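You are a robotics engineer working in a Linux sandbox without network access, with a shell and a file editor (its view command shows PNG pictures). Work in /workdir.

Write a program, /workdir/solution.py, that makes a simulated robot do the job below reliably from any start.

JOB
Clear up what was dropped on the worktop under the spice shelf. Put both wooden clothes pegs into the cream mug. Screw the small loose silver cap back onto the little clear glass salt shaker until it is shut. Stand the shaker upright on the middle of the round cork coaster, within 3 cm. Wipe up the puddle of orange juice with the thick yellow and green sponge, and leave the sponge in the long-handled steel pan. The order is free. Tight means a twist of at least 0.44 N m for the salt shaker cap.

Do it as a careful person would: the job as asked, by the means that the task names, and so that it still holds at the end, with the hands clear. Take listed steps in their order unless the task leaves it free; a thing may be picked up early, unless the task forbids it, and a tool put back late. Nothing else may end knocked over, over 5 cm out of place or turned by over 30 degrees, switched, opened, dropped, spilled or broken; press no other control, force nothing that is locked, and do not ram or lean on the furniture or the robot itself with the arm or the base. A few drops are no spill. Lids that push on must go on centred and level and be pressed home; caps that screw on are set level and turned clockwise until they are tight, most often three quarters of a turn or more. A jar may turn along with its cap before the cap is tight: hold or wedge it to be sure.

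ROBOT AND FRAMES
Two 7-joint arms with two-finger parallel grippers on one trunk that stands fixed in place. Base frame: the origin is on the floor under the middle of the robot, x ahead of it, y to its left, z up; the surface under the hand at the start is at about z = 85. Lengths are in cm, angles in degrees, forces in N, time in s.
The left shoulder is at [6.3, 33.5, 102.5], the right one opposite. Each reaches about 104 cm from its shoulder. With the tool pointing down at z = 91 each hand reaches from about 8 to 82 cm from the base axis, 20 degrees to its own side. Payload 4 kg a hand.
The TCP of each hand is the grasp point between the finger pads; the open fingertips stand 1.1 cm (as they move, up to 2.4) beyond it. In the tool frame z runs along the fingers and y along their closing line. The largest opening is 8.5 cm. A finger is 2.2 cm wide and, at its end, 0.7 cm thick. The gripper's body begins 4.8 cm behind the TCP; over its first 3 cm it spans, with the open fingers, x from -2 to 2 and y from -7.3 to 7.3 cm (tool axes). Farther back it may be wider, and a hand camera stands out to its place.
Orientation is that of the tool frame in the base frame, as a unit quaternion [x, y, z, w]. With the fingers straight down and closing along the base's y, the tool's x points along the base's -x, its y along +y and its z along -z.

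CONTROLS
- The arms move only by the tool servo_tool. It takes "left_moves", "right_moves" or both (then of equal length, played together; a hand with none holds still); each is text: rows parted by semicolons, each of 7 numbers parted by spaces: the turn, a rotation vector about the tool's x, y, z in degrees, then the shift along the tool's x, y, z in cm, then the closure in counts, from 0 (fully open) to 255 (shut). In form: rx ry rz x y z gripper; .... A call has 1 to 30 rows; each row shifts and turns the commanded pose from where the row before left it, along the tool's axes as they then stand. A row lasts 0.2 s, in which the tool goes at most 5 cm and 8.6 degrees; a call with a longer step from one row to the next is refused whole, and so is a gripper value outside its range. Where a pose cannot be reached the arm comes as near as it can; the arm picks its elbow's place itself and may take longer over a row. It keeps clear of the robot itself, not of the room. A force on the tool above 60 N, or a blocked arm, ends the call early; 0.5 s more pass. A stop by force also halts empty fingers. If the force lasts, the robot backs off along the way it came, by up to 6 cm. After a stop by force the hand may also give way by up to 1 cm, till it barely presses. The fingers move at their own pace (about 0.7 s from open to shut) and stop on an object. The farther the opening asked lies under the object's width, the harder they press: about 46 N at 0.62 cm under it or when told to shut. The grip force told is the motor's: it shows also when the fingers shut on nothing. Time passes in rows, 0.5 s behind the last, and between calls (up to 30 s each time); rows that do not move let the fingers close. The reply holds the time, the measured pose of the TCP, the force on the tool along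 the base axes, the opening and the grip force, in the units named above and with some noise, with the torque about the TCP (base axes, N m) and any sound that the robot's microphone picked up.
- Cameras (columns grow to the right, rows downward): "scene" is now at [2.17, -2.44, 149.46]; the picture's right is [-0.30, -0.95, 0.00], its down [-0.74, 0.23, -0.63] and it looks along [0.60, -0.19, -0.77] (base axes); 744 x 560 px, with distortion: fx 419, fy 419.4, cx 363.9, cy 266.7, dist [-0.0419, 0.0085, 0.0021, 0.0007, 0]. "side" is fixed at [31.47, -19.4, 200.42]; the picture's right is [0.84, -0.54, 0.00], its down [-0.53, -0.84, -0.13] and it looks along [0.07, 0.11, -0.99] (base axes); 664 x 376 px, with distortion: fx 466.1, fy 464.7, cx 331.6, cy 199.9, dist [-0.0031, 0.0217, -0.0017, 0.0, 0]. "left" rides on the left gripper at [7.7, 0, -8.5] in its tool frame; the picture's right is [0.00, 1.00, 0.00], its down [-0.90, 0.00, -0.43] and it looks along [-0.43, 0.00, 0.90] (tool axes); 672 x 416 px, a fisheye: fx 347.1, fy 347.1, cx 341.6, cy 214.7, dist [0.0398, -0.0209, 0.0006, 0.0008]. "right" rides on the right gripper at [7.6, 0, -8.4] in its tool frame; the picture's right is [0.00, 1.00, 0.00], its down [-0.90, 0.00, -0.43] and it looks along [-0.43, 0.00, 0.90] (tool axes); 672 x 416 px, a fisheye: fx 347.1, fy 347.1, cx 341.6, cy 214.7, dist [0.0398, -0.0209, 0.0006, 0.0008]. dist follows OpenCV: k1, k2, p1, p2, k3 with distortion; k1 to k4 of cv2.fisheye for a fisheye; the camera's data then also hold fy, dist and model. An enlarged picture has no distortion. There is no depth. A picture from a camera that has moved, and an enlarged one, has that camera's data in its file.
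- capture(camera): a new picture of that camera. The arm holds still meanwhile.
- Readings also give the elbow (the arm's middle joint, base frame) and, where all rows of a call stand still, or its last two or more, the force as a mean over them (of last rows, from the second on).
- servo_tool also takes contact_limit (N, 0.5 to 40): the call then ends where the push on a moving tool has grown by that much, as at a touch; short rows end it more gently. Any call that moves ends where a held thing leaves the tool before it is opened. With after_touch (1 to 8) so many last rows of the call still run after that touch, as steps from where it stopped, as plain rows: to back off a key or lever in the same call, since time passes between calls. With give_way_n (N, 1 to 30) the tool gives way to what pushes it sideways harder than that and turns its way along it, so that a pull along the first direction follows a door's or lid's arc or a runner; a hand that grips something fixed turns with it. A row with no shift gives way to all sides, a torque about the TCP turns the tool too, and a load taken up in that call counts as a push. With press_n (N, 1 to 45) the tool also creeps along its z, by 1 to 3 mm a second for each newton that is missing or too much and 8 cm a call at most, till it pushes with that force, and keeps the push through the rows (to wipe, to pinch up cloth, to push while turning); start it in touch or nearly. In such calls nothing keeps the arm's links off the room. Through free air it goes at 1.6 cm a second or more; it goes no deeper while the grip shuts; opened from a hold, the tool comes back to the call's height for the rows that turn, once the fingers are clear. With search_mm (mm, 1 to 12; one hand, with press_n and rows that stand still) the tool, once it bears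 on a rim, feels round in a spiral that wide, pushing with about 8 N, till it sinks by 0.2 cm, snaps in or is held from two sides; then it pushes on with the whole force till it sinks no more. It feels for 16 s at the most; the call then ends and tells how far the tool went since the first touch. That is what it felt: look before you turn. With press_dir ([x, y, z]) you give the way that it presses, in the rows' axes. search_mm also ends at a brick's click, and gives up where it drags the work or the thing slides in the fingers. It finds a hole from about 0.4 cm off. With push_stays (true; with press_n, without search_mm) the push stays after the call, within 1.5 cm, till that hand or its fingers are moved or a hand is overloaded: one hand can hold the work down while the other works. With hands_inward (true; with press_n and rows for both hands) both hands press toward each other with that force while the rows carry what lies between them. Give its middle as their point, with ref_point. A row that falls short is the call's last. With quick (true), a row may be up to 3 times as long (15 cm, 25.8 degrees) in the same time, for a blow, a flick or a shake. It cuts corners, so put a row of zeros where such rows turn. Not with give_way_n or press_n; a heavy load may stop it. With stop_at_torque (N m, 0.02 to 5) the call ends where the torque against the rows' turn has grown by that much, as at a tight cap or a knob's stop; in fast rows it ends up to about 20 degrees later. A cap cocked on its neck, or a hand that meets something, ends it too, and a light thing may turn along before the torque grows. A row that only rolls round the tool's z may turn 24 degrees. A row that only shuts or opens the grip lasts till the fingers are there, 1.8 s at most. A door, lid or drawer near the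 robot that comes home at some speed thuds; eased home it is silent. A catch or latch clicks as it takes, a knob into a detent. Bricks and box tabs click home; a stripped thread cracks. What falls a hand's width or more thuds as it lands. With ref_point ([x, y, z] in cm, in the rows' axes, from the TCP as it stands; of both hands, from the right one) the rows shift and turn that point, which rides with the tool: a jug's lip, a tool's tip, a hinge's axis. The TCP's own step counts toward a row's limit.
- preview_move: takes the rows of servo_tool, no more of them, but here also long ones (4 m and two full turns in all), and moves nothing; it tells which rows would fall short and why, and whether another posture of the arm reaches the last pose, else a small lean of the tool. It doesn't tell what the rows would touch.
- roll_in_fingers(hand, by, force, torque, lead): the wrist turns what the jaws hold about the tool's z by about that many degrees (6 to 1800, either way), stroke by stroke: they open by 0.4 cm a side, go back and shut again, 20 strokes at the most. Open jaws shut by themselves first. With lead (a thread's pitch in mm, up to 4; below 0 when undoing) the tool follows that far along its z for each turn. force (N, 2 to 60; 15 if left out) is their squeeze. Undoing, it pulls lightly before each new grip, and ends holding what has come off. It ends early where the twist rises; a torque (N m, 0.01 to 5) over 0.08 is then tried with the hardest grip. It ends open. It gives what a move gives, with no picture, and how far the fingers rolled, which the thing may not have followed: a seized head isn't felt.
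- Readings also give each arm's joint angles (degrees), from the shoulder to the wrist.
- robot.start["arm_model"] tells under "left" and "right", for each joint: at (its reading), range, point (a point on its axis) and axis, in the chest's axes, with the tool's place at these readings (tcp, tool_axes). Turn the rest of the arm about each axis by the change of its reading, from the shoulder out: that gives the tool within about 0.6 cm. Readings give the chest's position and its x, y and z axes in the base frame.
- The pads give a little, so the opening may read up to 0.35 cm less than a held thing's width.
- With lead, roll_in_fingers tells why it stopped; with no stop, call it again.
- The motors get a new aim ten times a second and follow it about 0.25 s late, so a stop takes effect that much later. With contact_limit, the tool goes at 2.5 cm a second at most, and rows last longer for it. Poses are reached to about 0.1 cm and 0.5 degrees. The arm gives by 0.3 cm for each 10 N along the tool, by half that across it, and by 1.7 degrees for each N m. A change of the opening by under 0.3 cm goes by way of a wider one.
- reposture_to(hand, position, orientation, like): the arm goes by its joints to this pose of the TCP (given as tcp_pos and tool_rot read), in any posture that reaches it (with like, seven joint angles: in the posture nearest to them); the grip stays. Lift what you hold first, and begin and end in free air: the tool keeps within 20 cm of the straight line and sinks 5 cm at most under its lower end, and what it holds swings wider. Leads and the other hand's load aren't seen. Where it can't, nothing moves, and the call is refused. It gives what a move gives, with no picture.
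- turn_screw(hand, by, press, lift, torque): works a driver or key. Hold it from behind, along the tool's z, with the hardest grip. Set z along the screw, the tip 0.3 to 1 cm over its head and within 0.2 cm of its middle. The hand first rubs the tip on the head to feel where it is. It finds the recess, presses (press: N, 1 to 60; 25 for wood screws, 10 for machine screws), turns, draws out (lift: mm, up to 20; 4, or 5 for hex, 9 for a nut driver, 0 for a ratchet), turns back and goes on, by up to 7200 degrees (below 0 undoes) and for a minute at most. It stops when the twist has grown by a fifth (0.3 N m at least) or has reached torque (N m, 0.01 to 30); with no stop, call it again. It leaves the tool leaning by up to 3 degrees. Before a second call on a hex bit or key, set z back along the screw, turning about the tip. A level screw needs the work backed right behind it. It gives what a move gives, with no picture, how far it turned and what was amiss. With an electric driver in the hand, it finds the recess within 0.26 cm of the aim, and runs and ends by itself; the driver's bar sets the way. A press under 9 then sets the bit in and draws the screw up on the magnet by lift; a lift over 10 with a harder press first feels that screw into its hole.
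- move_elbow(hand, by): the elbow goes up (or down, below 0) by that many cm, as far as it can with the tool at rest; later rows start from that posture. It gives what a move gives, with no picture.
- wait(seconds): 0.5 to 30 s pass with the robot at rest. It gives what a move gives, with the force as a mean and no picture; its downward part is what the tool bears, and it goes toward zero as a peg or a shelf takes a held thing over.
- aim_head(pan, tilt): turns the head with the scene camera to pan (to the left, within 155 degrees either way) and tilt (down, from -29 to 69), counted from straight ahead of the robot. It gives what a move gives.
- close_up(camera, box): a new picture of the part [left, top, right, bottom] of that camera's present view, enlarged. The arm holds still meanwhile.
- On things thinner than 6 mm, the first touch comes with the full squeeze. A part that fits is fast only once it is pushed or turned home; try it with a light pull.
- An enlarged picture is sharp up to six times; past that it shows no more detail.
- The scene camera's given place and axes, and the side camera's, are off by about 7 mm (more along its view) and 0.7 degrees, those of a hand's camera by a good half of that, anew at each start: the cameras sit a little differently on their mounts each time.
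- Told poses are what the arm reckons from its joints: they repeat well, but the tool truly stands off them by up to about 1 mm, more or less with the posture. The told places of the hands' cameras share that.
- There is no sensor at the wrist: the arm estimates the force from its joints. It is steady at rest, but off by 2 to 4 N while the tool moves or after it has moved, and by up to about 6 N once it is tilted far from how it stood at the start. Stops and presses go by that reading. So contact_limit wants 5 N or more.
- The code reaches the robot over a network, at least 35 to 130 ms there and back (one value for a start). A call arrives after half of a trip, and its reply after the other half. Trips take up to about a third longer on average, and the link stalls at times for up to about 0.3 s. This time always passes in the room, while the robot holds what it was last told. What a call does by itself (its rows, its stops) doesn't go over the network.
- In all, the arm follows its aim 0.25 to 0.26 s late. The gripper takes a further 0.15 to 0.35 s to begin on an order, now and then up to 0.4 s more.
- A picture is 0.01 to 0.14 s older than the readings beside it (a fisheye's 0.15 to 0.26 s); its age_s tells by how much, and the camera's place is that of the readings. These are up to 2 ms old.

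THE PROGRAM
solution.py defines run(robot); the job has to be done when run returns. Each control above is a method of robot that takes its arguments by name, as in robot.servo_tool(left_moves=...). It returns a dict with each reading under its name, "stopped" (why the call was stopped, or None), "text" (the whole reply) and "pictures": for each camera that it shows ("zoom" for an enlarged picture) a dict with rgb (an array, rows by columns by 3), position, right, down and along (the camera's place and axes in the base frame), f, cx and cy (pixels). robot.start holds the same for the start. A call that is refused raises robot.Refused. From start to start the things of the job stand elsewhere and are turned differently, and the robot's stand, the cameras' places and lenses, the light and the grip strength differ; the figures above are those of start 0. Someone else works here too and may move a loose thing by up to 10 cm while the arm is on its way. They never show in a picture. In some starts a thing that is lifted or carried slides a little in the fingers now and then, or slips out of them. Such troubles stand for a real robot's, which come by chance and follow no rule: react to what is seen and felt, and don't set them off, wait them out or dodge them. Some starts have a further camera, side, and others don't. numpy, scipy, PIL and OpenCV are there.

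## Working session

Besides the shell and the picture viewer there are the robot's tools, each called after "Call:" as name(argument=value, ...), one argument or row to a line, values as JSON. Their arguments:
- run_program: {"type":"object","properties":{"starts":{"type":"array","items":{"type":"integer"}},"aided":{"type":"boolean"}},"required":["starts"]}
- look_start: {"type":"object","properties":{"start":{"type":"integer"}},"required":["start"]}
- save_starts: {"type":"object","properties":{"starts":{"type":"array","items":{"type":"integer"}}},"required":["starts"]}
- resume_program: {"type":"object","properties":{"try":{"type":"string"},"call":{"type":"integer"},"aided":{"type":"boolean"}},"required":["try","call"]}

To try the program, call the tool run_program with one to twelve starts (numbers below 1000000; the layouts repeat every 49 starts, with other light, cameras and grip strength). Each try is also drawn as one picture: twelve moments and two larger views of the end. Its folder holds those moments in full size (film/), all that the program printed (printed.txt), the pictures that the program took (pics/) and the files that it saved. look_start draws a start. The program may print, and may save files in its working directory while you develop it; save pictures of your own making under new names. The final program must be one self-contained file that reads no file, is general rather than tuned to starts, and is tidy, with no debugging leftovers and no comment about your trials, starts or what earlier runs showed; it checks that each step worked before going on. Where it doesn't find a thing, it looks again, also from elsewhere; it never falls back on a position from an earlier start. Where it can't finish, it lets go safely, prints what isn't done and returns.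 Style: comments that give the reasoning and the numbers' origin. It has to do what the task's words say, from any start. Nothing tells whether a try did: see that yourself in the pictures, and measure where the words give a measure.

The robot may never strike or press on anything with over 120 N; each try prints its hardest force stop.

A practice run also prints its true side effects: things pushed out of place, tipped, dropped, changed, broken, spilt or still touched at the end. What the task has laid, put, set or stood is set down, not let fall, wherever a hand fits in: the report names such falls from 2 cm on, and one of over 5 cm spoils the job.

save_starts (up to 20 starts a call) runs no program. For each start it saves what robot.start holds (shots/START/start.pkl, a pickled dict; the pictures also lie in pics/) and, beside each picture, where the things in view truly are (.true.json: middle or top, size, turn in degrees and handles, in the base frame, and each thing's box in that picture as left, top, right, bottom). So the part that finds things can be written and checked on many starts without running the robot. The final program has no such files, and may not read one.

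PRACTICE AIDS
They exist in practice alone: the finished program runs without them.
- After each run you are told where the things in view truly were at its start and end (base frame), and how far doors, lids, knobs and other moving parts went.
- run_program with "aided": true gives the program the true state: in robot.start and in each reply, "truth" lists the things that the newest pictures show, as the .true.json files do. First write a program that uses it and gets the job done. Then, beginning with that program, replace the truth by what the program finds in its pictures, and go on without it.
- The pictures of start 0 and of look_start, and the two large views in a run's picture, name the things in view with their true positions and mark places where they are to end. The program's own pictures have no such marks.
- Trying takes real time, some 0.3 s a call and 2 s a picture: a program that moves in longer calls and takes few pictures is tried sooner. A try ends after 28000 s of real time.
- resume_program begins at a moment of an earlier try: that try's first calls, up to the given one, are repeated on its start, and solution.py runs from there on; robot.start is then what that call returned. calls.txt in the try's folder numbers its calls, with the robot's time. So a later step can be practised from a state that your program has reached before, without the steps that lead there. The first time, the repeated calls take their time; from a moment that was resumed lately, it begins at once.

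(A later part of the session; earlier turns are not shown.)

```bash
cd /workdir; cat src/50_motion.py src/60_things.py
```

```text
# ---------------------------------------------------------------------------
# Planning and carrying out moves
# ---------------------------------------------------------------------------

class Trouble(Exception):
    """A step did not go as planned; the job looks again and retries it."""


NO_LOAD = np.zeros((0, 4))
PAD_SPHERES = 16  # the first spheres of hand_spheres() are the finger pads


@dataclass
class Leg:
    """A straight move, with one end pose for each option that is weighed."""
    poses: np.ndarray
    opening: float
    load: np.ndarray = None  # spheres of what the hand holds, in the tool's frame
    touching: tuple = ()     # solids that the pads and the load may meet
    ignoring: tuple = ()     # solids that will be elsewhere by then
    margin: float = 0.25
    other: np.ndarray = None  # spheres of the other arm, if it will have moved by then


@dataclass
class Plan:
    hand: str
    option: int
    route: np.ndarray   # waypoints up to the first leg's end
    poses: np.ndarray   # each leg's end
    joints: np.ndarray  # the posture after the last leg
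    opening: float      # of the fingers on the route
    cost: float


class Motion:
    """Plays moves through in a model of the arm before the robot makes them,
    since servo_tool does not keep the arm off the room."""

    TRAVEL_MARGIN = 1.0  # least clearance on the way; the lagging arm cuts corners
    COMFORT = 2.5        # more clearance than the margin plus this is worth nothing
    LEAST_SLACK = 8      # nearer to a joint's limit the arm swings its elbow in its own way

    def __init__(self, robot):
        self.robot = robot
        self.reading = dict(robot.start)
        self.arms = {hand: Arm(robot.start["arm_model"][hand], robot.start["chest position"],
                               robot.start["chest axes"]) for hand in HANDS}
        self.counts = {hand: counts_for(self.opening(hand)) for hand in HANDS}
        self.load = {hand: NO_LOAD for hand in HANDS}
        self.solids = lambda: []
        self.random = np.random.default_rng(0)

    # -- readings ----------------------------------------------------------

    def call(self, control, **arguments):
        try:
            reply = getattr(self.robot, control)(**arguments)
        except self.robot.Refused as refusal:
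            raise Trouble(f"{control} was refused: {refusal}") from None
        self.reading.update(reply)
        return reply

    def joints(self, hand):
        return np.array(self.reading[hand + "_joint angles"], float)

    def opening(self, hand):
        return self.reading[hand + "_opening"]

    def tool(self, hand):
        return (np.array(self.reading[hand + "_tcp_pos"], float),
                Rotation.from_quat(self.reading[hand + "_tool_rot"]).as_matrix())

    def pose(self, hand):
        return self.unwound(hand, pose_of(*self.tool(hand)), self.joints(hand)[6])

    def unwound(self, hand, poses, last_joint=0.0):
        """The last joint reads about the yaw less the arm's own heading, which
        tells how many whole turns belong in the yaw."""
        arm, poses = self.arms[hand], np.array(poses, float)
        wrist = poses[..., :3] - 31 * axes_of(poses)[..., 2] - arm.shoulder
        expected = np.degrees(np.arctan2(wrist[..., 1], wrist[..., 0])) + arm.axes[0, 2] * last_joint
        poses[..., 5] = expected + wrap(poses[..., 5] - expected)
        return poses

    def body(self, hand, joints=None, opening=None):
        """The spheres (x, y, z, radius) of an arm with its load, by default as it stands."""
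        spheres = np.vstack([hand_spheres(opening or self.opening(hand)), self.load[hand]])
        centres, radii = self.arms[hand].spheres((self.joints(hand) if joints is None else joints)[None], spheres)
        return np.c_[centres[0], radii]

    # -- planning ----------------------------------------------------------

    def gaps(self, hand, centres, radii, leg):
        """The least gap to each solid and to the other arm, for each set of
        spheres: pads, rest of the hand, load, links."""
        centres, radii = centres.astype(np.float32), radii.astype(np.float32)
        first_load, first_link = len(hand_spheres(0)), len(self.shape(leg))
        radii[first_link:] += Arm.ELBOW_DOUBT[:len(radii) - first_link]
        meant_to_touch = np.zeros(len(radii), bool)
        meant_to_touch[:PAD_SPHERES] = meant_to_touch[first_load:first_link] = True
        solids, lowest = self.solids(), (centres[..., 2] - radii).min(0)
        gaps = np.full((len(solids) + 1, len(centres)), 9.0, np.float32)
        for gap, solid in zip(gaps, solids):
            near = lowest < solid.top + 4
            if solid.name in leg.touching:
                near &= ~meant_to_touch
            if near.any() and solid.name not in leg.ignoring:
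                # The worktop's height is known far better than any other face.
                gap[:] = (solid.distance(centres[:, near]) - radii[near]).min(1) * (3 if solid.name == "worktop" else 1)
        other = (self.body(other_hand(hand)) if leg.other is None else leg.other).astype(np.float32)
        other, big = other[other[:, 3] > 0.8], radii > 0.8
        if len(other):
            squares = ((centres[:, big] ** 2).sum(-1)[..., None] + (other[:, :3] ** 2).sum(1)
                       - 2 * centres[:, big] @ other[:, :3].T)
            # The thick links are modelled more roughly than the fingers, and get more room.
            gaps[-1] = ((np.sqrt(np.maximum(squares, 0)) - 1.1 * other[:, 3]).min(2) - 1.1 * radii[big]).min(1) - 0.2
        return gaps

    def clearance(self, hand, centres, radii, leg):
        return self.gaps(hand, centres, radii, leg).min(0)

    @staticmethod
    def shape(leg):
        return np.vstack([hand_spheres(leg.opening), NO_LOAD if leg.load is None else leg.load])

    def crowding(self, spare):
        """The cost of a clearance beyond the margin; none at all rules a move out."""
        return np.where(spare < 0, np.inf, 4 * np.maximum(0, 1 - spare / self.COMFORT) ** 2)

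    def hand_costs(self, hand, legs):
        """A quick first weighing of the options, by the hand alone and its reach."""
        cost = 0
        for leg in legs:
            spheres, axes = self.shape(leg), axes_of(leg.poses)
            centres = leg.poses[:, None, :3] + spheres[:, :3] @ axes.transpose(0, 2, 1)
            spare = self.clearance(hand, centres, spheres[:, 3], leg) - leg.margin
            # Upper arm and forearm together span 73.5 cm, folded up 24.
            span = np.linalg.norm(leg.poses[:, :3] - 31 * axes[..., 2] - self.arms[hand].shoulder, axis=1)
            cost = np.maximum(cost, self.crowding(spare) + np.where((span > 72.5) | (span < 26), np.inf, 0))
        return cost

    def play(self, hand, joints, start, leg, fine):
        """Follows a leg from the start poses: the postures at its end, the least
        gap to each solid, and the least room that the joints had."""
        arm, spheres = self.arms[hand], self.shape(leg)
        count = int(np.ceil(steps_between(start, leg.poses, 1.0 if fine else 3.0, 7.0).max()))
        poses = start + np.linspace(0, 1, max(count, 1) + 1)[1:, None, None] * (leg.poses - start)
        trail = [joints]
        for pose, tool in zip(poses, axes_of(poses)):
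            trail.append(arm.follow(trail[-1], tool, pose[:, :3]))
        trail = np.array(trail)
        gaps = self.gaps(hand, *arm.spheres(trail[1:].reshape(-1, 7), spheres), leg)
        # A start close to a limit is no fault as long as the move leads away from it.
        slack = arm.slack(trail[1:]) + np.maximum(0, self.LEAST_SLACK + 1 - arm.slack(joints))
        # Near a singular posture the joints whirl, and the model no longer holds.
        whirl = np.abs(np.diff(trail, axis=0)).max(2) > 25
        lost = np.linalg.norm(arm.forward(trail[-1])[3] - leg.poses[:, :3], axis=1) > 0.3
        return trail[-1], gaps.reshape(len(gaps), len(poses), -1).min(1), np.where(whirl | lost, -1, slack).min(0)

    def routes(self, hand, start, goal, scatter):
        """Pairs of waypoints between two poses: up, across and down at several
        heights, with and without drawing back from under the shelf; or random."""
        def lifted(pose, height, back):
            inward = self.arms[hand].shoulder[:2] - pose[:2]
            inward *= back * np.clip(np.linalg.norm(inward) - 35, 0, 16) / np.linalg.norm(inward)
            return shifted(pose, *inward, max(0, height - pose[2]))

        if not scatter:
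            return [(lifted(start, height, first), lifted(goal, height, second))
                    for height in (0, 100, 108) for first in (0, 1) for second in (0, 1)]
        pairs = []
        for _ in range(24):
            ends = [lifted(pose, self.random.uniform(92, 114), self.random.uniform(0, 1)) for pose in (start, goal)]
            for end in ends:
                end += self.random.normal(0, 1, 6) * [4, 6, 0, 15, 15, 20] * self.random.integers(2)
            pairs.append(tuple(ends))
        return pairs

    def plan(self, hand, legs, costs=0.0, after=None):
        """The best of the options, or None.  The first leg is reached by a route
        from where the arm stands, or from the end of an earlier plan."""
        start, joints = (self.pose(hand), self.joints(hand)) if after is None else (after.poses[-1], after.joints)
        turns = self.unwound(hand, legs[0].poses) - legs[0].poses
        legs = [replace(leg, poses=leg.poses + turns) for leg in legs]
        legs[0] = replace(legs[0], margin=max(legs[0].margin, self.TRAVEL_MARGIN))
        costs = costs + np.zeros(len(turns))
        first_guess = costs + self.hand_costs(hand, legs) + steps_between(start, legs[0].poses, 60, 150)
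        order = [i for i in np.argsort(first_guess) if np.isfinite(first_guess[i])]
        batches = [(order[i:i + 10], False) for i in range(0, min(len(order), 40), 10)]
        batches += [(order[i:20:4], True) for i in range(min(len(order), 4))]
        for options, scatter in batches:
            tries = [(i, pair) for i in options for pair in self.routes(hand, start, legs[0].poses[i], scatter)]
            plan = self.best_of(hand, start, joints, legs, costs, tries)
            if plan:
                return plan
        return None

    def best_of(self, hand, start, joints, legs, costs, tries):
        options, vias = np.array([i for i, _ in tries]), np.array([pair for _, pair in tries])
        stages = [replace(legs[0], poses=vias[:, 0]), replace(legs[0], poses=vias[:, 1])]
        stages += [replace(leg, poses=leg.poses[options]) for leg in legs]
        # The arm may begin closer to a solid than the margin; it must then not come closer still.
        at_start = self.gaps(hand, *self.arms[hand].spheres(joints[None], self.shape(legs[0])), legs[0])
        alive, cost = np.arange(len(tries)), costs[options]
        poses, joints = np.tile(start, (len(tries), 1)), np.tile(joints, (len(tries), 1))
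        for k, stage in enumerate(stages):
            stage = replace(stage, poses=stage.poses[alive])
            joints, gaps, slack = self.play(hand, joints, poses, stage, fine=k > 2)
            spare = (gaps - (np.minimum(stage.margin, at_start - 0.1) if k < 2 else stage.margin)).min(0)
            cost = (cost + 0.5 * self.crowding(spare) + steps_between(poses, stage.poses, 60, 150)
                    + np.where(slack < self.LEAST_SLACK, np.inf, np.maximum(0, 1 - slack / 30) ** 2))
            keep = np.isfinite(cost)
            if not keep.any():
                return None
            alive, cost, joints, poses = alive[keep], cost[keep], joints[keep], stage.poses[keep]
        best = np.argmin(cost)
        ends = np.array([stage.poses[alive[best]] for stage in stages])
        return Plan(hand, options[alive[best]], ends[:3], ends[2:], joints[best], legs[0].opening, cost[best])

    # -- moving ------------------------------------------------------------

    def follow(self, hand, waypoints, speed=3.5, **limits):
        """Goes straight from waypoint to waypoint, at so many cm a row, with a row
        of rest at each.  Returns why the robot stopped early, if it did."""
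        poses = [self.pose(hand)]
        for goal in np.atleast_2d(waypoints):
            start, count = poses[-1], int(np.ceil(steps_between(poses[-1], goal, speed, 7.0)))
            while count:
                line = np.linspace(start, goal, count + 1)
                axes = axes_of(line)
                if np.linalg.norm(rotation_vector(axes[:-1].transpose(0, 2, 1) @ axes[1:]), axis=1).max() < 7.5:
                    poses += list(line[1:]) + [goal]
                    break
                count += 1
        return self.trace(hand, poses[1:], **limits)

    def trace(self, hand, poses, **limits):
        """One row for each pose.  A press is always straight down."""
        for first in range(0, len(poses), 30):
            part = np.array(poses[first:first + 30])
            position, axes = self.tool(hand)
            if "press_n" in limits:
                limits["press_dir"] = (-UP @ axes).tolist()
            rows = []
            for next_position, next_axes in zip(part[:, :3], axes_of(part)):
                rows.append(np.r_[rotation_vector(axes.T @ next_axes), (next_position - position) @ axes])
                position, axes = next_position, next_axes
            stopped = self.servo(hand, rows, **limits)
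            if stopped:
                return stopped
            miss = 0 if "press_n" in limits else steps_between(self.pose(hand), part[-1], 0.8, 2.5)
            # An arm that began under load springs back by up to a centimetre, which one more row makes up.
            if miss > 2.5 or (miss > 1 and (len(poses) == 1 or self.trace(hand, part[-1:], **limits))):
                return "the arm fell short"
        return None

    def servo(self, hand, rows, **limits):
        text = "; ".join(" ".join(f"{value:.4f}" for value in row) + f" {self.counts[hand]}" for row in rows)
        return self.call("servo_tool", **{hand + "_moves": text}, **limits)["stopped"]

    def go(self, hand, waypoints, speed=3.5, **limits):
        stopped = self.follow(hand, waypoints, speed, **limits)
        if stopped:
            raise Trouble(f"the {hand} hand was stopped: {stopped}")

    def set_fingers(self, hand, opening):
        self.counts[hand] = counts_for(opening)
        self.servo(hand, [np.zeros(6)])
        return self.opening(hand)

    def travel(self, hand, poses, costs=0.0):
        """Goes to the best of some poses in free air.  False if none can be reached."""
        plan = self.plan(hand, [Leg(np.atleast_2d(poses), self.opening(hand), self.load[hand])], costs)
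        if plan:
            self.go(hand, plan.route)
        return plan is not None

    def straighten(self, hand):
        """Rows let the upper arm twist bit by bit, until the elbow hangs out
        sideways.  High in free air the joints can be set right on the spot:
        elbow up, and the wrist in the middle of its range."""
        arm, pose, joints = self.arms[hand], self.pose(hand), self.joints(hand)
        if abs(joints[2]) < 25 or pose[2] < 105 or len(self.load[hand]):
            return
        pose[5] = bearing(pose[:2] - arm.shoulder[:2])
        like, leg = arm.elbow_up(pose), Leg(pose[None], self.opening(hand))
        way = np.linspace(joints, like, 30)
        if self.clearance(hand, *arm.spheres(way, self.shape(leg)), leg).min() > self.TRAVEL_MARGIN:
            self.call("reposture_to", hand=hand, position=pose[:3].tolist(), like=like.tolist(),
                      orientation=Rotation.from_matrix(axes_of(pose)).as_quat().tolist())


def other_hand(hand):
    return HANDS[1 - HANDS.index(hand)]


# ---------------------------------------------------------------------------
# The things and how they are recognised
#
# Sizes and colours were measured in calibrated pictures of the things.
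# ---------------------------------------------------------------------------

def shape(name, height, half=(0.0, 0.0), radius=0.0, wall=0.0):
    return Solid(name, np.zeros(2), TABLE + height, half, radius, wall=wall, bottom=TABLE)


# In the order in which they are looked for: the plainest first.
SHAPES = {solid.name: solid for solid in (
    shape("carton", 20.6, (3.05, 4.5)), shape("bottle", 27.3, (2.6, 2.6), 1.4),
    shape("pad", 0.9, (7.5, 5.0)), shape("coaster", 0.6, radius=5.0),
    shape("sponge", 3.2, (4.1, 2.6), 0.4), shape("mug", 9.5, radius=3.95, wall=0.45),
    shape("pan", 7.2, radius=7.3, wall=0.7), shape("cap", 1.3, radius=1.8),
    shape("peg", 1.0, (3.6, 0.68)), shape("shaker", 7.8, radius=2.1))}
# Rims: (height over the worktop, radius, width) of the band of edges they show.
RIMS = {"mug": (9.45, 3.7, 0.18), "pan": (7.0, 7.05, 0.2), "cap": (1.3, 1.58, 0.07)}
# Tall things are found by the lower edge of their coloured print, at these heights.
TALL = {"carton": 0.7, "bottle": 6.0}
# Handles: (distance from the axis, height) of two points on their top, and half their width.
HANDLES = {"mug": ((4.7, 7.6), (6.4, 7.4), 0.55), "pan": ((12.0, 8.1), (20.5, 9.3), 1.1)}


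def kind_of(name):
    return name.split()[0]


def with_handle(solid):
    """The solids that make up a thing; a handle points along the thing's yaw."""
    if solid.name not in HANDLES:
        return [solid]
    inner, outer, radius, top = (4.7, 7.0, 0.8, 8.4) if solid.name == "mug" else (8.0, 20.5, 1.4, 9.9)
    return [solid, Solid("handle", solid.xy + heading(solid.yaw) * (inner + outer) / 2, TABLE + top,
                         ((outer - inner) / 2, 0), radius, solid.yaw)]


def colour(kind, tone):
    """How well a tone fits a material, from 0 to 1.  All of the marble's colours,
    from slate to beige, lie on the line red = yellow / 2; wood and metal lie
    on the red side of it, by a tint of 0.09 and 0.05."""
    red, yellow, light = np.moveaxis(tone, -1, 0)
    tint = red - yellow / 2
    if kind in ("sponge", "carton"):
        return ramp(red, -0.15, -0.3)
    if kind == "bottle":
        return ramp(yellow, 0.5, 0.8) * ramp(red, 0.3, 0.22) * ramp(red, -0.1, 0.0)
    if kind == "pad":
        return ramp(tint, 0.1, 0.2) * ramp(yellow, 0.35, 0.25)
    if kind == "coaster":
        return ramp(red, 0.14, 0.22) * ramp(red, 0.44, 0.37) * ramp(yellow, 0.1, 0.2)
    if kind == "juice":
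        return ramp(red, 0.3, 0.38) * ramp(yellow, 0.3, 0.4)
    if kind == "peg":
        return ramp(tint, 0.015, 0.085) * ramp(yellow, 0.0, 0.12)
    if kind == "mug":
        return ramp(yellow, 0.0, 0.08) * ramp(red, 0.24, 0.18) * ramp(red, -0.05, 0.02)
    if kind == "mug handle":
        return ramp(light, 0.0, 1.2) * ramp(tint, -0.06, -0.02)
    if kind == "pan handle":
        return ramp(light, -0.1, -0.4) * ramp(tint, 0.02, 0.06)
    return ramp(tint, 0.01, 0.04) * ramp(yellow, 0.09, 0.02)  # bare metal


def outline_score(solid, field, step, yaw, band, from_front=False):
    """How much more of a colour lies within a solid's outline than in a band round
    it.  A tall thing hides what is behind it, so only the band in front counts."""
    points = kernel_points(np.hypot(*solid.half) + solid.radius + band + step, step)
    outside = replace(solid, yaw=yaw).beside(points)
    inside = ramp(outside, step / 2, -step / 2)
    around = (1 - inside) * ramp(outside, band + step / 2, band - step / 2)
    if from_front:
        inside, around = inside * (points[..., 0] < -1), around * (points[..., 0] < -1)
    return average(field, inside) - average(field, around)


def ring_score(edges, step, radius, width):
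    """How well the edges run along a circle: about 0.7 for a true rim."""
    points = kernel_points(radius + 2 * width + step, step)
    angle = np.arctan2(points[..., 1], points[..., 0])
    ring = np.exp(-0.5 * ((np.linalg.norm(points, axis=-1) - radius) / max(width, step / 2)) ** 2)
    return 2 / np.pi * (average(edges[..., 0], ring * np.cos(2 * angle))
                        + average(edges[..., 1], ring * np.sin(2 * angle)))


def disc_mean(field, step, radius):
    return average(field, np.linalg.norm(kernel_points(radius + step, step), axis=-1) <= radius)


def search(name, views, grid, known=(), yaws=None, allowed=True, height=0.0):
    """The best place for a thing among the allowed cells of a grid, as (score, solid).
    Scores run up to about 1, and are -1 where nothing is seen.  Known things are
    no candidates.  The thing may be raised by a height."""
    kind = kind_of(name)
    solid, best = replace(SHAPES[kind], name=name), (-1.0, None)
    taken = np.zeros(grid.xy.shape[:2], bool)
    for other in known:
        taken |= other.beside(grid.xy) < 0.3
    if kind in RIMS:
        level, radius, width = RIMS[kind]
        tone = consensus(views, grid, TABLE + level + height)
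        score = ring_score(edge_field(views, grid, TABLE + level + height), grid.step, radius, width)
        inside = np.maximum(colour(kind, tone), colour("sponge", tone) * (kind == "pan"))
        score *= 0.6 + 0.8 * np.nan_to_num(disc_mean(inside, grid.step, radius), nan=0.5)
        if kind == "cap":  # it mirrors the ceiling, which makes it brighter than all but the palest veins
            score *= 0.6 + 0.4 * ramp(outline_score(replace(solid, radius=radius), tone[..., 2], grid.step, 0, 0.6), 0, 0.6)
        scores = [(0.0, score * ~taken)]
    else:
        field = colour(kind, consensus(views, grid, TABLE + TALL[kind] if kind in TALL else solid.top - 0.2 + height))
        field[taken] = 0
        if kind in TALL or not solid.half[0]:
            yaws = [0]
        scores = ((yaw, outline_score(solid, field, grid.step, yaw, 0.6 if kind == "peg" else 1.2, kind in TALL))
                  for yaw in (range(0, 180, 10) if yaws is None else yaws))
    for yaw, score in scores:
        cell, value = peak(np.where(allowed & np.isfinite(score), score, -1.0))
        if value > best[0]:
            best = value, replace(solid, yaw=float(yaw)).at(grid.place(cell), TABLE + height)
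    return best


def search_near(solid, views, reach, known=()):
    """Searches within a reach of where a thing is taken to be: finely and at about
    the same yaw if the reach is short, else coarsely first."""
    size, fine = np.hypot(*solid.half) + solid.radius, reach < 2
    grid = Grid.around(solid.xy, size + reach + 1.3, (0.06 if size < 4 else 0.1) if fine else 0.15)
    allowed = np.linalg.norm(grid.xy - solid.xy, axis=-1) <= reach
    yaws = solid.yaw + np.arange(-12, 13, 2) if fine else None
    score, found = search(solid.name, views, grid, known, yaws, allowed, solid.bottom - TABLE)
    if found and not fine:
        return search_near(found, views, 0.8, known)
    if found and kind_of(found.name) == "peg":
        found.yaw = nose_bearing(found, views)
    return score, found


def nose_bearing(peg, views):
    """A peg's middle line is wood towards its nose, but a dark gap between its tails."""
    ends = peg.xy + np.outer([1, -1], np.linspace(1.8, 3.4, 9))[..., None] * heading(peg.yaw)
    lead = 0.0
    for view in views:
        tone, seen = view.sample(np.dstack([ends, np.full((2, 9), peg.top)]), view.tone)
        lead += seen.all() * (tone[0, :, 2] - tone[1, :, 2]).mean()
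    return peg.yaw if lead >= 0 else wrap(peg.yaw + 180)


def handle_bearing(solid, views):
    """(score, bearing) of the strip that stands out most in the handle's colour."""
    near, far, half = HANDLES[solid.name]
    angles, (reach, height) = np.arange(0, 360, 3), np.linspace(near, far, 8).T
    across = half * np.array([-2.4, -1.7, -0.5, 0, 0.5, 1.7, 2.4])
    points = np.empty((len(angles), len(across), len(reach), 3))
    points[..., :2] = solid.xy + (heading(angles).T[:, None, None] * reach[:, None]
                                  + heading(angles + 90).T[:, None, None] * across[:, None, None])
    points[..., 2] = TABLE + height
    votes = []
    for view in views:
        tone, seen = view.sample(points.reshape(len(angles), -1, 3), view.tone)
        strips = np.where(seen, colour(solid.name + " handle", tone), np.nan).reshape(points.shape[:3]).mean(2)
        votes.append(strips[:, 2:5].mean(1) - np.maximum(strips[:, :2].mean(1), strips[:, 5:].mean(1)))
    score = np.nansum(votes, 0) / np.maximum(np.isfinite(votes).sum(0), 1)
    return score.max(), float(angles[np.argmax(score)])


def in_sight(view, solid, others):
    """The share of a thing's outline that neither the robot nor other things hide."""
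    ring = heading(np.arange(0, 360, 30)).T
    outline = (ring * solid.radius + np.clip(2 * ring, -1, 1) * solid.half) @ [heading(solid.yaw), heading(solid.yaw + 90)]
    level = TABLE + TALL[solid.name] if solid.name in TALL else solid.top
    points = np.c_[solid.xy + outline, np.full(len(ring), level)]
    seen = view.sample(points[None])[1][0]
    sight = view.position - points
    rays = points + np.arange(0.5, 40, 1.0)[:, None, None] * sight / np.linalg.norm(sight, axis=1, keepdims=True)
    for other in others:
        seen &= (replace(other, wall=0.0).distance(rays) > 0).all(0)
    return seen.mean()


def wet_cells(views, grid, known):
    """Where juice lies.  Single cells of its colour are grain."""
    wet = colour("juice", consensus(views, grid, TABLE)) > 0.5
    for solid in known:
        wet &= solid.beside(grid.xy) > 0.5
    return ndimage.binary_opening(wet, np.ones((2, 2)))
```

```bash
cd /workdir; cat src/65_glass.py src/70_eyes.py
```

```text
# ---------------------------------------------------------------------------
# Seeing the glass shaker
#
# Clear glass is all but invisible in plain pictures.  Enlarged to 25 pixels a
# centimetre or more, though, the marble's veins are soft while the glass still
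# has hair-thin edges, and those are matched with the outline it should have.
# ---------------------------------------------------------------------------

# The shaker's outer radius at heights over its foot, fitted to those edges.
SHAKER_PROFILE = np.array([(0.25, 2.08), (0.9, 2.06), (1.6, 2.0), (2.5, 1.94), (3.5, 1.9), (4.5, 1.86),
                           (5.2, 1.8), (5.8, 1.68), (6.4, 1.53), (7.0, 1.49), (7.8, 1.47)])


def fine_edges(view):
    """Like edge_field, but in the picture itself, for its finest detail only, and
    measured against the grain and the veins round about."""
    light = np.sqrt(view.rgb.mean(2) + 5)
    down, right = np.gradient(blur(light, 0.6) - blur(light, 1.5))
    energy = blur(right * right + down * down, 1.3)
    grain = np.exp(blur(np.log(energy + 1e-9), 15))
    edges = blur(np.dstack([right * right - down * down, 2 * right * down]), 1.3) / (energy + 2.5 * grain)[..., None]
    return np.where(view.free[..., None] > 0, edges, np.nan).astype(np.float32)


def outline_votes(view, edges, centres, axis, radius, taper=0.0, angle=None, side=1):
    """How well the picture's edges follow a body of revolution at one of its rings:
    where the line of sight grazes it on one side, or at an angle from its near point."""
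    sight = view.position - centres
    along = sight @ axis
    inward = sight - along[..., None] * axis
    distance = np.linalg.norm(inward, axis=-1, keepdims=True) + 1e-6
    inward /= distance
    across = np.cross(axis, inward)
    if angle is None:
        cos = np.clip((radius - taper * along[..., None]) / distance, -0.95, 0.95)
        sin = side * np.sqrt(1 - cos ** 2)
    else:
        cos, sin = heading(angle)
    normal = cos * inward + sin * across
    tangent = axis - taper * normal if angle is None else cos * across - sin * inward
    pixels = view.project(centres + radius * normal)
    run = (view.project(centres + radius * normal + 0.1 * tangent) - pixels) @ [1, 1j]
    run = (run / (np.abs(run) + 1e-9)) ** 2
    column, row = np.clip(np.rint(pixels), 0, np.array(edges.shape[1::-1]) - 1).astype(int).T
    found = edges[row, column]  # the picture's border is NaN
    return -found[..., 0] * run.real - found[..., 1] * run.imag


def shaker_parts(view, edges, feet, axis, stride):
    """Mean votes (4, n) for the shaker's two sides, foot and lip; NaN for a hidden part."""
    heights = np.arange(1.0, 7.1, 0.33)
    radii = np.interp(heights, *SHAKER_PROFILE.T)
    tapers = np.minimum(-np.gradient(radii, heights), 0.15)
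    parts = [[dict(height=h, radius=r, taper=t, side=side) for h, r, t in zip(heights, radii, tapers)]
             for side in (1, -1)]
    parts.append([dict(height=0.25, radius=2.08, angle=angle) for angle in range(-75, 76, 15)])
    parts.append([dict(height=7.8, radius=1.47, angle=angle) for angle in range(110, 251, 14)])
    means = []
    for probes in parts:
        votes = np.array([outline_votes(view, edges, feet + probe.pop("height") * axis, axis, **probe)
                          for probe in probes[stride // 2::stride]])
        seen = np.isfinite(votes).sum(0)
        means.append(np.where(seen > 0.4 * len(votes), np.nansum(votes, 0) / np.maximum(seen, 1), np.nan))
    return np.array(means)


def shaker_score(view, edges, feet, axis=UP, stride=1):
    """A geometric mean, so that a few strong edges of some other thing don't pass
    for the whole outline.  A hidden part counts as a poor one."""
    parts = np.nan_to_num(shaker_parts(view, edges, feet, axis, stride), nan=0.05)
    return np.exp(np.average(np.log(np.maximum(parts, -0.05) + 0.1), 0, (3, 3, 2, 2))) - 0.1


def shaker_near(solid, views, reach, known=()):
    """Like search_near, for the open shaker in enlarged pictures."""
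    edges = [fine_edges(view) for view in views]
    best, xy = -1.0, solid.xy
    for span, step in ((reach, 0.1), (0.12, 0.03)):
        feet = Grid.around(xy, span, step).at_height(solid.bottom).reshape(-1, 3)
        for other in known:
            feet = feet[other.beside(feet) > 1.5]
        if not len(feet):
            return -1.0, None
        # A third of the outline is enough to weed out most places.
        for stride in (3, 1):
            score = np.mean([shaker_score(*pair, feet, UP, stride) for pair in zip(views, edges)], 0)
            feet, best = feet[np.argsort(-score)[:300]], score.max()
        xy = feet[0, :2]
    return best, solid.at(xy, solid.bottom)


# ---------------------------------------------------------------------------
# Keeping track of the things
# ---------------------------------------------------------------------------

# The least score that counts as seen: about half way between the thing's own and
# the best that marble, shadows and the other things reach.
LEAST_SCORE = {"carton": 0.5, "bottle": 0.6, "pad": 0.4, "coaster": 0.4, "sponge": 0.4, "mug": 0.62,
               "pan": 0.3, "cap": 0.45, "peg": 0.26, "shaker": 0.2}
STILL_THERE = 0.6   # the share of that score which is enough where a thing is known to have been
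MOVED = 11.0        # someone may move a thing by 10 cm
PAN_FLOOR = TABLE + 0.6
SHUT_HEIGHT = 8.2   # of the shaker with its cap screwed home


class Eyes:
    """Takes the pictures, and knows where the room, the things and the juice are."""

    def __init__(self, motion):
        self.motion = motion
        self.mounts, self.marble, self.scene = {}, None, None
        self.things = {}               # what stands free, by name
        self.trust = Counter()         # the weight of each thing's place; a survey gives 1
        self.juice = np.zeros((0, 2))  # the wet places
        self.puddle = None             # where the juice was first seen
        self.capped = False            # whether the cap sits on the shaker
        self.wary = True               # whether unknown things may stand anywhere
        self.surveys = 0
        self.first_views = [self.view_of(camera, motion.robot.start["pictures"][camera])
                            for camera in ("scene",) + HANDS]
        self.room = Room.measure(self.first_views)
        motion.solids = self.solids

    def solids(self):
        solids = self.room.solids() + [part for solid in self.things.values() for part in with_handle(solid)]
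        if self.wary:  # nothing is taller than the mug, but for the groceries along the wall
            solids += [block("anything", (self.room.front, self.room.back), (-200, 200), (0, TABLE + 10.5)),
                       block("groceries", (self.room.back - 13, self.room.back), (-200, 200), (0, TABLE + 28))]
        return solids

    def thing(self, name):
        if name not in self.things:
            raise Trouble(f"the {name} has not been found")
        return self.things[name]

    def free_places(self, solid):
        """Places on the open worktop with 3 cm of room round a thing, the nearest first."""
        room = self.room
        places = Grid((room.front + 10, room.back - 32), (room.side + 25, room.side + 72), 5).xy.reshape(-1, 2)
        for other in self.things.values():
            for part in with_handle(other) if other.name != solid.name else ():
                places = places[part.beside(places) > np.hypot(*solid.half) + solid.radius + 3]
        return sorted(places, key=lambda xy: np.linalg.norm(xy - solid.xy))

    # -- pictures ----------------------------------------------------------

    def view_of(self, camera, picture):
        view = View(camera, picture, np.vstack([self.motion.body(hand) for hand in HANDS]) + [0, 0, 0, 0.4])
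        if self.mounts:
            view.mount(self.mounts[camera])
            view.balance(self.room.grid(0.5), self.marble)
        return view

    def look(self, camera):
        return self.view_of(camera, self.motion.call("capture", camera=camera)["pictures"][camera])

    def zoom(self, view, point, half_width):
        """An enlarged picture round a point, from a camera that still stands as in the view."""
        size = np.array(view.rgb.shape[1::-1])
        half = size * min(half_width * view.sharpness(point) / size[0], 0.5)
        centre = np.clip(view.project(point), half, size - half)
        reply = self.motion.call("close_up", camera=view.camera, box=np.r_[centre - half, centre + half].astype(int).tolist())
        return self.view_of(view.camera, reply["pictures"]["zoom"])

    def park(self, hand):
        """Takes a hand up and aside, out of the other's way and the head's view."""
        rest = make_pose([43, 43], 112, 10) if hand == "left" else make_pose([41, max(-36, self.room.side + 18)], 113, 0)
        self.motion.straighten(hand)
        if not self.motion.travel(hand, [rest, shifted(rest, x=-8), shifted(rest, x=-8, z=6, yaw=30)], np.arange(3) * 3):
            return False
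        self.motion.straighten(hand)
        return True

    def lookouts(self):
        """Takes each hand over its half of the worktop and yields its views.  Under
        the shelf it has to lean.  Each survey looks from a little elsewhere."""
        aside = (0, 5, -4)[self.surveys % 3]
        for hand, lanes in (("right", (20, 44)), ("left", (78, 56))):
            for lane, order in zip(lanes, (1, -1)):
                for depth, lean in ((17, 0), (23, 20), (30, 40))[::order]:
                    poses = [make_pose([self.room.front + depth - back, self.room.side + lane + aside],
                                       108 + back / 2, 0, lean) for back in (0, 3, 6, 9, 12)]
                    if self.motion.travel(hand, poses, np.arange(5) * 3):
                        yield self.look(hand)
            self.park(hand)

    def look_at(self, xy):
        """A view of a place from above, by the nearer free hand that gets there."""
        for hand in HANDS if xy[1] > 0 else HANDS[::-1]:
            options = [(make_pose(xy - (3 + lean / 3) * heading(yaw), 103, yaw, lean), abs(yaw) / 60)
                       for yaw in range(-90, 91, 30) for lean in (20, 40)]
            if self.motion.travel(hand, *map(np.array, zip(*options))):
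                return self.look(hand)
        return None

    # -- looking everything over -------------------------------------------

    def survey(self):
        """Finds all things anew, with both hands empty."""
        for hand in HANDS:
            self.park(hand)
        self.wary = True
        if not self.mounts:
            sight = np.r_[self.room.front + 24, self.room.side + 45, TABLE] - self.first_views[0].position
            self.motion.call("aim_head", pan=bearing(sight), tilt=bearing([np.hypot(*sight[:2]), -sight[2]]))
        self.scene = self.look("scene")
        views = [self.zoom(self.scene, [self.room.front + depth, self.room.side + lane, TABLE + 2], 26)
                 for depth in (10, 27, 46) for lane in (22, 62)]
        views += list(self.lookouts())
        if not self.mounts:
            self.learn_cameras(views)
        before, self.things = self.things, {}
        for name in list(SHAPES)[:-2] + ["peg 1", "peg 2"]:
            self.find(name, views, before)
            if name == "pan":
                self.find_juice(views)
        if self.capped:
            self.find_shut_shaker(views, before)
        else:
            hint = before.get("shaker") or self.things.get("cap")
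            self.find_open_shaker(hint.xy if hint else np.zeros(2))
        self.trust = Counter(list(self.things))
        self.wary, self.surveys = False, self.surveys + 1

    def learn_cameras(self, views):
        """The start's hand pictures are turned the other way round, which helps to
        tell a camera's shift from its turn."""
        self.mounts = calibrate(views + [self.scene] + self.first_views[1:], self.room)
        self.room = Room.measure(views)
        grid = self.room.grid(0.5)
        for view in views:
            view.balance(grid)
        self.marble = consensus(views, grid, TABLE)
        for view in views:
            view.balance(grid, self.marble)

    def lookalikes(self, name):
        """What could be mistaken for a thing.  Carton and bottle also colour
        the part of the map that lies behind them."""
        if kind_of(name) not in ("sponge", "cap", "peg", "shaker", "juice"):
            return []
        known = [replace(solid, xy=solid.xy + [10, 0], half=np.add(solid.half, [10, 1])) if solid.name in TALL else solid
                 for solid in self.things.values() if solid.name != name and (name != "sponge" or solid.name in TALL)]
        known += [block("drawers", (-100, self.room.front - 1), (-200, 200), (0, 200)), self.room.solids()[0]]
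        if name == "shaker":
            return [solid for solid in known if solid.top > TABLE + 1.1]
        if kind_of(name) == "peg" and len(self.juice):
            known.append(Solid("juice", self.juice.mean(0), TABLE, tuple(np.ptp(self.juice, axis=0) / 2)))
        return known

    @staticmethod
    def convincing(merit, solid, before):
        again = solid and any(kind_of(name) == kind_of(solid.name) and np.linalg.norm(old.xy - solid.xy) < 1.5
                              for name, old in before.items())
        return merit >= (STILL_THERE if again else 1)

    def find(self, name, views, before):
        known = self.lookalikes(name)
        score, solid = search(name, views, self.room.grid(0.2), known)
        if solid:
            score, solid = search_near(solid, views, 0.8, known)
        if not self.convincing(score / LEAST_SCORE[kind_of(name)], solid, before) or (name == "cap" and self.capped):
            return
        if name in HANDLES:
            solid.yaw = handle_bearing(solid, views)[1]
        self.things[name] = solid
        if name == "pan" and self.sponge_in_pan():
            self.things["sponge"] = self.things["sponge"].at(self.things["sponge"].xy, PAN_FLOOR)

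    def sponge_in_pan(self):
        sponge, pan = self.things.get("sponge"), self.things.get("pan")
        return bool(sponge and pan and np.linalg.norm(sponge.xy - pan.xy) < 4)

    def find_juice(self, views):
        """At first the largest wet patch; after that all that is wet round it."""
        grid = self.room.grid(0.2) if self.puddle is None else Grid.around(self.puddle, 11, 0.15)
        wet = wet_cells(views, grid, self.lookalikes("juice"))
        if self.puddle is None:
            labels, _ = ndimage.label(wet)
            sizes = np.bincount(labels.ravel(), wet.ravel()) * grid.step ** 2
            if sizes.max() > 4:
                self.puddle = grid.xy[labels == np.argmax(sizes)].mean(0)
                self.find_juice(views)
        else:
            self.juice = grid.xy[wet]

    def find_shut_shaker(self, views, before):
        """With its cap on, the shaker is found by the cap, on the worktop or the coaster."""
        found = [self.seek(before["shaker"], views, 0.8)] if "shaker" in before else []
        for foot in (TABLE, SHAPES["coaster"].top):
            raised = foot + SHUT_HEIGHT - SHAPES["cap"].top
            _, cap = search("cap", views, self.room.grid(0.2), self.lookalikes("shaker"), height=raised)
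            if cap:
                found.append(self.seek(replace(SHAPES["shaker"], top=TABLE + SHUT_HEIGHT).at(cap.xy, foot), views, 0.8))
        found = [pair for pair in found if self.convincing(*pair, before)]
        if found:
            self.things["shaker"] = max(found, key=lambda pair: pair[0])[1]

    def scan_for_shaker(self, view, hint, reach=200.0):
        """Candidates (score, solid) from enlarged parts of a view, the best first.
        The parts nearest to a hint are taken first, and a clear find ends the scan."""
        spots = hint + np.array(list(itertools.product(12.0 * np.arange(-6, 7), 17.0 * np.arange(-6, 7))))
        spots = spots[(np.abs(spots - hint).max(1) < reach + 7)
                      & (block("", (self.room.front, self.room.back), (self.room.side, self.room.side + 90), (0, 1)).beside(spots) < 4)]
        found = []
        for xy in sorted(spots, key=lambda xy: np.linalg.norm(xy - hint)):
            point = np.r_[xy, TABLE + 4]
            # Enlarged six times, it takes 4 pixels a centimetre to show the glass.
            if view.sharpness(point) > (4 if view.camera == "scene" else 9) and view.sample(point[None, None])[1].all():
                found.append(shaker_near(SHAPES["shaker"].at(xy, TABLE), [self.zoom(view, point, 12)], 10.5,
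                                         self.lookalikes("shaker")))
                if found[-1][0] > 0.3:
                    break
        return sorted((pair for pair in found if pair[0] > 0.12), key=lambda pair: -pair[0])

    def find_open_shaker(self, hint):
        """The head looks first, then the hands.  A hand confirms a candidate from nearby."""
        for view in itertools.chain([self.scene], self.lookouts()):
            for _, candidate in self.scan_for_shaker(view, hint)[:3]:
                closer = self.look_at(candidate.xy)
                merit, shaker = self.seek(candidate, [closer], 2.5) if closer else (0, None)
                for hand in HANDS:
                    self.park(hand)
                # A grainy camera shows the glass faintly, but two views don't agree on a place by chance.
                if merit >= 1 or (merit >= STILL_THERE and np.linalg.norm(shaker.xy - candidate.xy) < 0.5):
                    self.things["shaker"] = shaker
                    return

    # -- looking again -----------------------------------------------------

    def seek(self, solid, views, reach):
        """Looks for a thing near its place: (merit, solid); a merit of 1 or more is a find."""
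        kind, known = kind_of(solid.name), self.lookalikes(solid.name)
        if kind == "shaker" and self.capped:
            score, cap = search_near(SHAPES["cap"].at(solid.xy, solid.top - 1.3), views, reach, known)
            return score / LEAST_SCORE["cap"], cap and solid.at(cap.xy, solid.bottom)
        if kind == "shaker" and reach > 3:
            score, found = (self.scan_for_shaker(views[0], solid.xy, reach) or [(0, None)])[0]
            return self.seek(found, views, 2.5) if score > LEAST_SCORE[kind] else (0, None)
        if kind == "shaker":
            point = np.r_[solid.xy, solid.bottom + 4]
            zooms = [self.zoom(view, point, 12 if view.camera == "scene" else 8) for view in views]
            score, found = shaker_near(solid, zooms, reach, known)
        else:
            score, found = search_near(solid, views, reach, known)
        if found and kind in HANDLES:
            clear, angle = handle_bearing(found, views) if reach > 3 else (0, 0)
            found.yaw = angle if clear > 0.2 else solid.yaw
        return score / LEAST_SCORE[kind], found

    def worth(self, view, solid):
        """What a view tells of a thing's place, from 0 to 1: little if it is far or
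        grazing, and nothing if half of the thing is hidden."""
        if solid.name in TALL and view.camera != "scene":
            return 0.0
        top = np.r_[solid.xy, solid.top]
        shown = in_sight(view, solid, [other for other in self.things.values() if other.name != solid.name])
        steep = (view.position - top)[2] / np.linalg.norm(view.position - top)
        return float(ramp(shown, 0.5, 1.0) ** 2 * ramp(steep, 0.3, 0.8) * ramp(view.sharpness(top), 2, 20))

    def track(self, name, views, needed=False):
        """Whether a thing is still there or nearby; None if its place is hidden.  Each
        look at a thing that is needed next improves its place, by what the view is worth."""
        solid = self.things[name]
        clear = sorted((view for view in views if self.worth(view, solid) > 0), key=lambda view: -self.worth(view, solid))
        best = 0.0
        for view in clear:
            merit, found = self.seek(solid, [view], 1.5)
            best = max(best, merit)
            if merit >= 1 and np.linalg.norm(found.xy - solid.xy) < 1.3:  # short of the search's border
                weight = self.worth(view, solid) * needed
                self.trust[name] += weight
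                if weight > 0.5 * self.trust[name]:
                    solid.yaw = found.yaw
                solid.xy = solid.xy + (found.xy - solid.xy) * weight / max(self.trust[name], 1e-6)
                return True
        for view in views if clear or needed else ():
            merit, found = self.seek(solid, [view], MOVED)
            if merit > max(1.15, best + 0.4) and self.worth(view, found) > 0:
                distance = np.linalg.norm(found.xy - solid.xy)
                if distance > (2.0 if self.trust[name] > 0.5 else 0.0):
                    print(f"The {name} is {distance:.0f} cm from where it was.")
                    self.things[name], self.trust[name] = found, self.worth(view, found)
                return True
        return best >= STILL_THERE if clear else None

    def check(self, hand=None, target=None):
        """Looks whether a hand's target and the tall things round it, or all tall things,
        still stand where they did.  Low ones are in nobody's way."""
        self.scene = self.look("scene")
        views = [self.look(hand), self.scene] if hand else [self.scene]
        for name, solid in sorted(self.things.items(), key=lambda item: item[0] != target):
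            if name != target and (solid.top < TABLE + 2 or (hand and solid.beside(self.motion.pose(hand)) > 25)):
                continue
            if self.track(name, views, name == target) is False and name == target:
                raise Trouble(f"the {name} is not where it was")

    def has_left(self, name, hand):
        """Whether a thing is seen at a new place.  The hand may hide it at the old one."""
        before = self.things[name].xy
        self.track(name, [self.look(hand), self.look("scene")], True)
        return np.linalg.norm(self.things[name].xy - before) > 1.5
```

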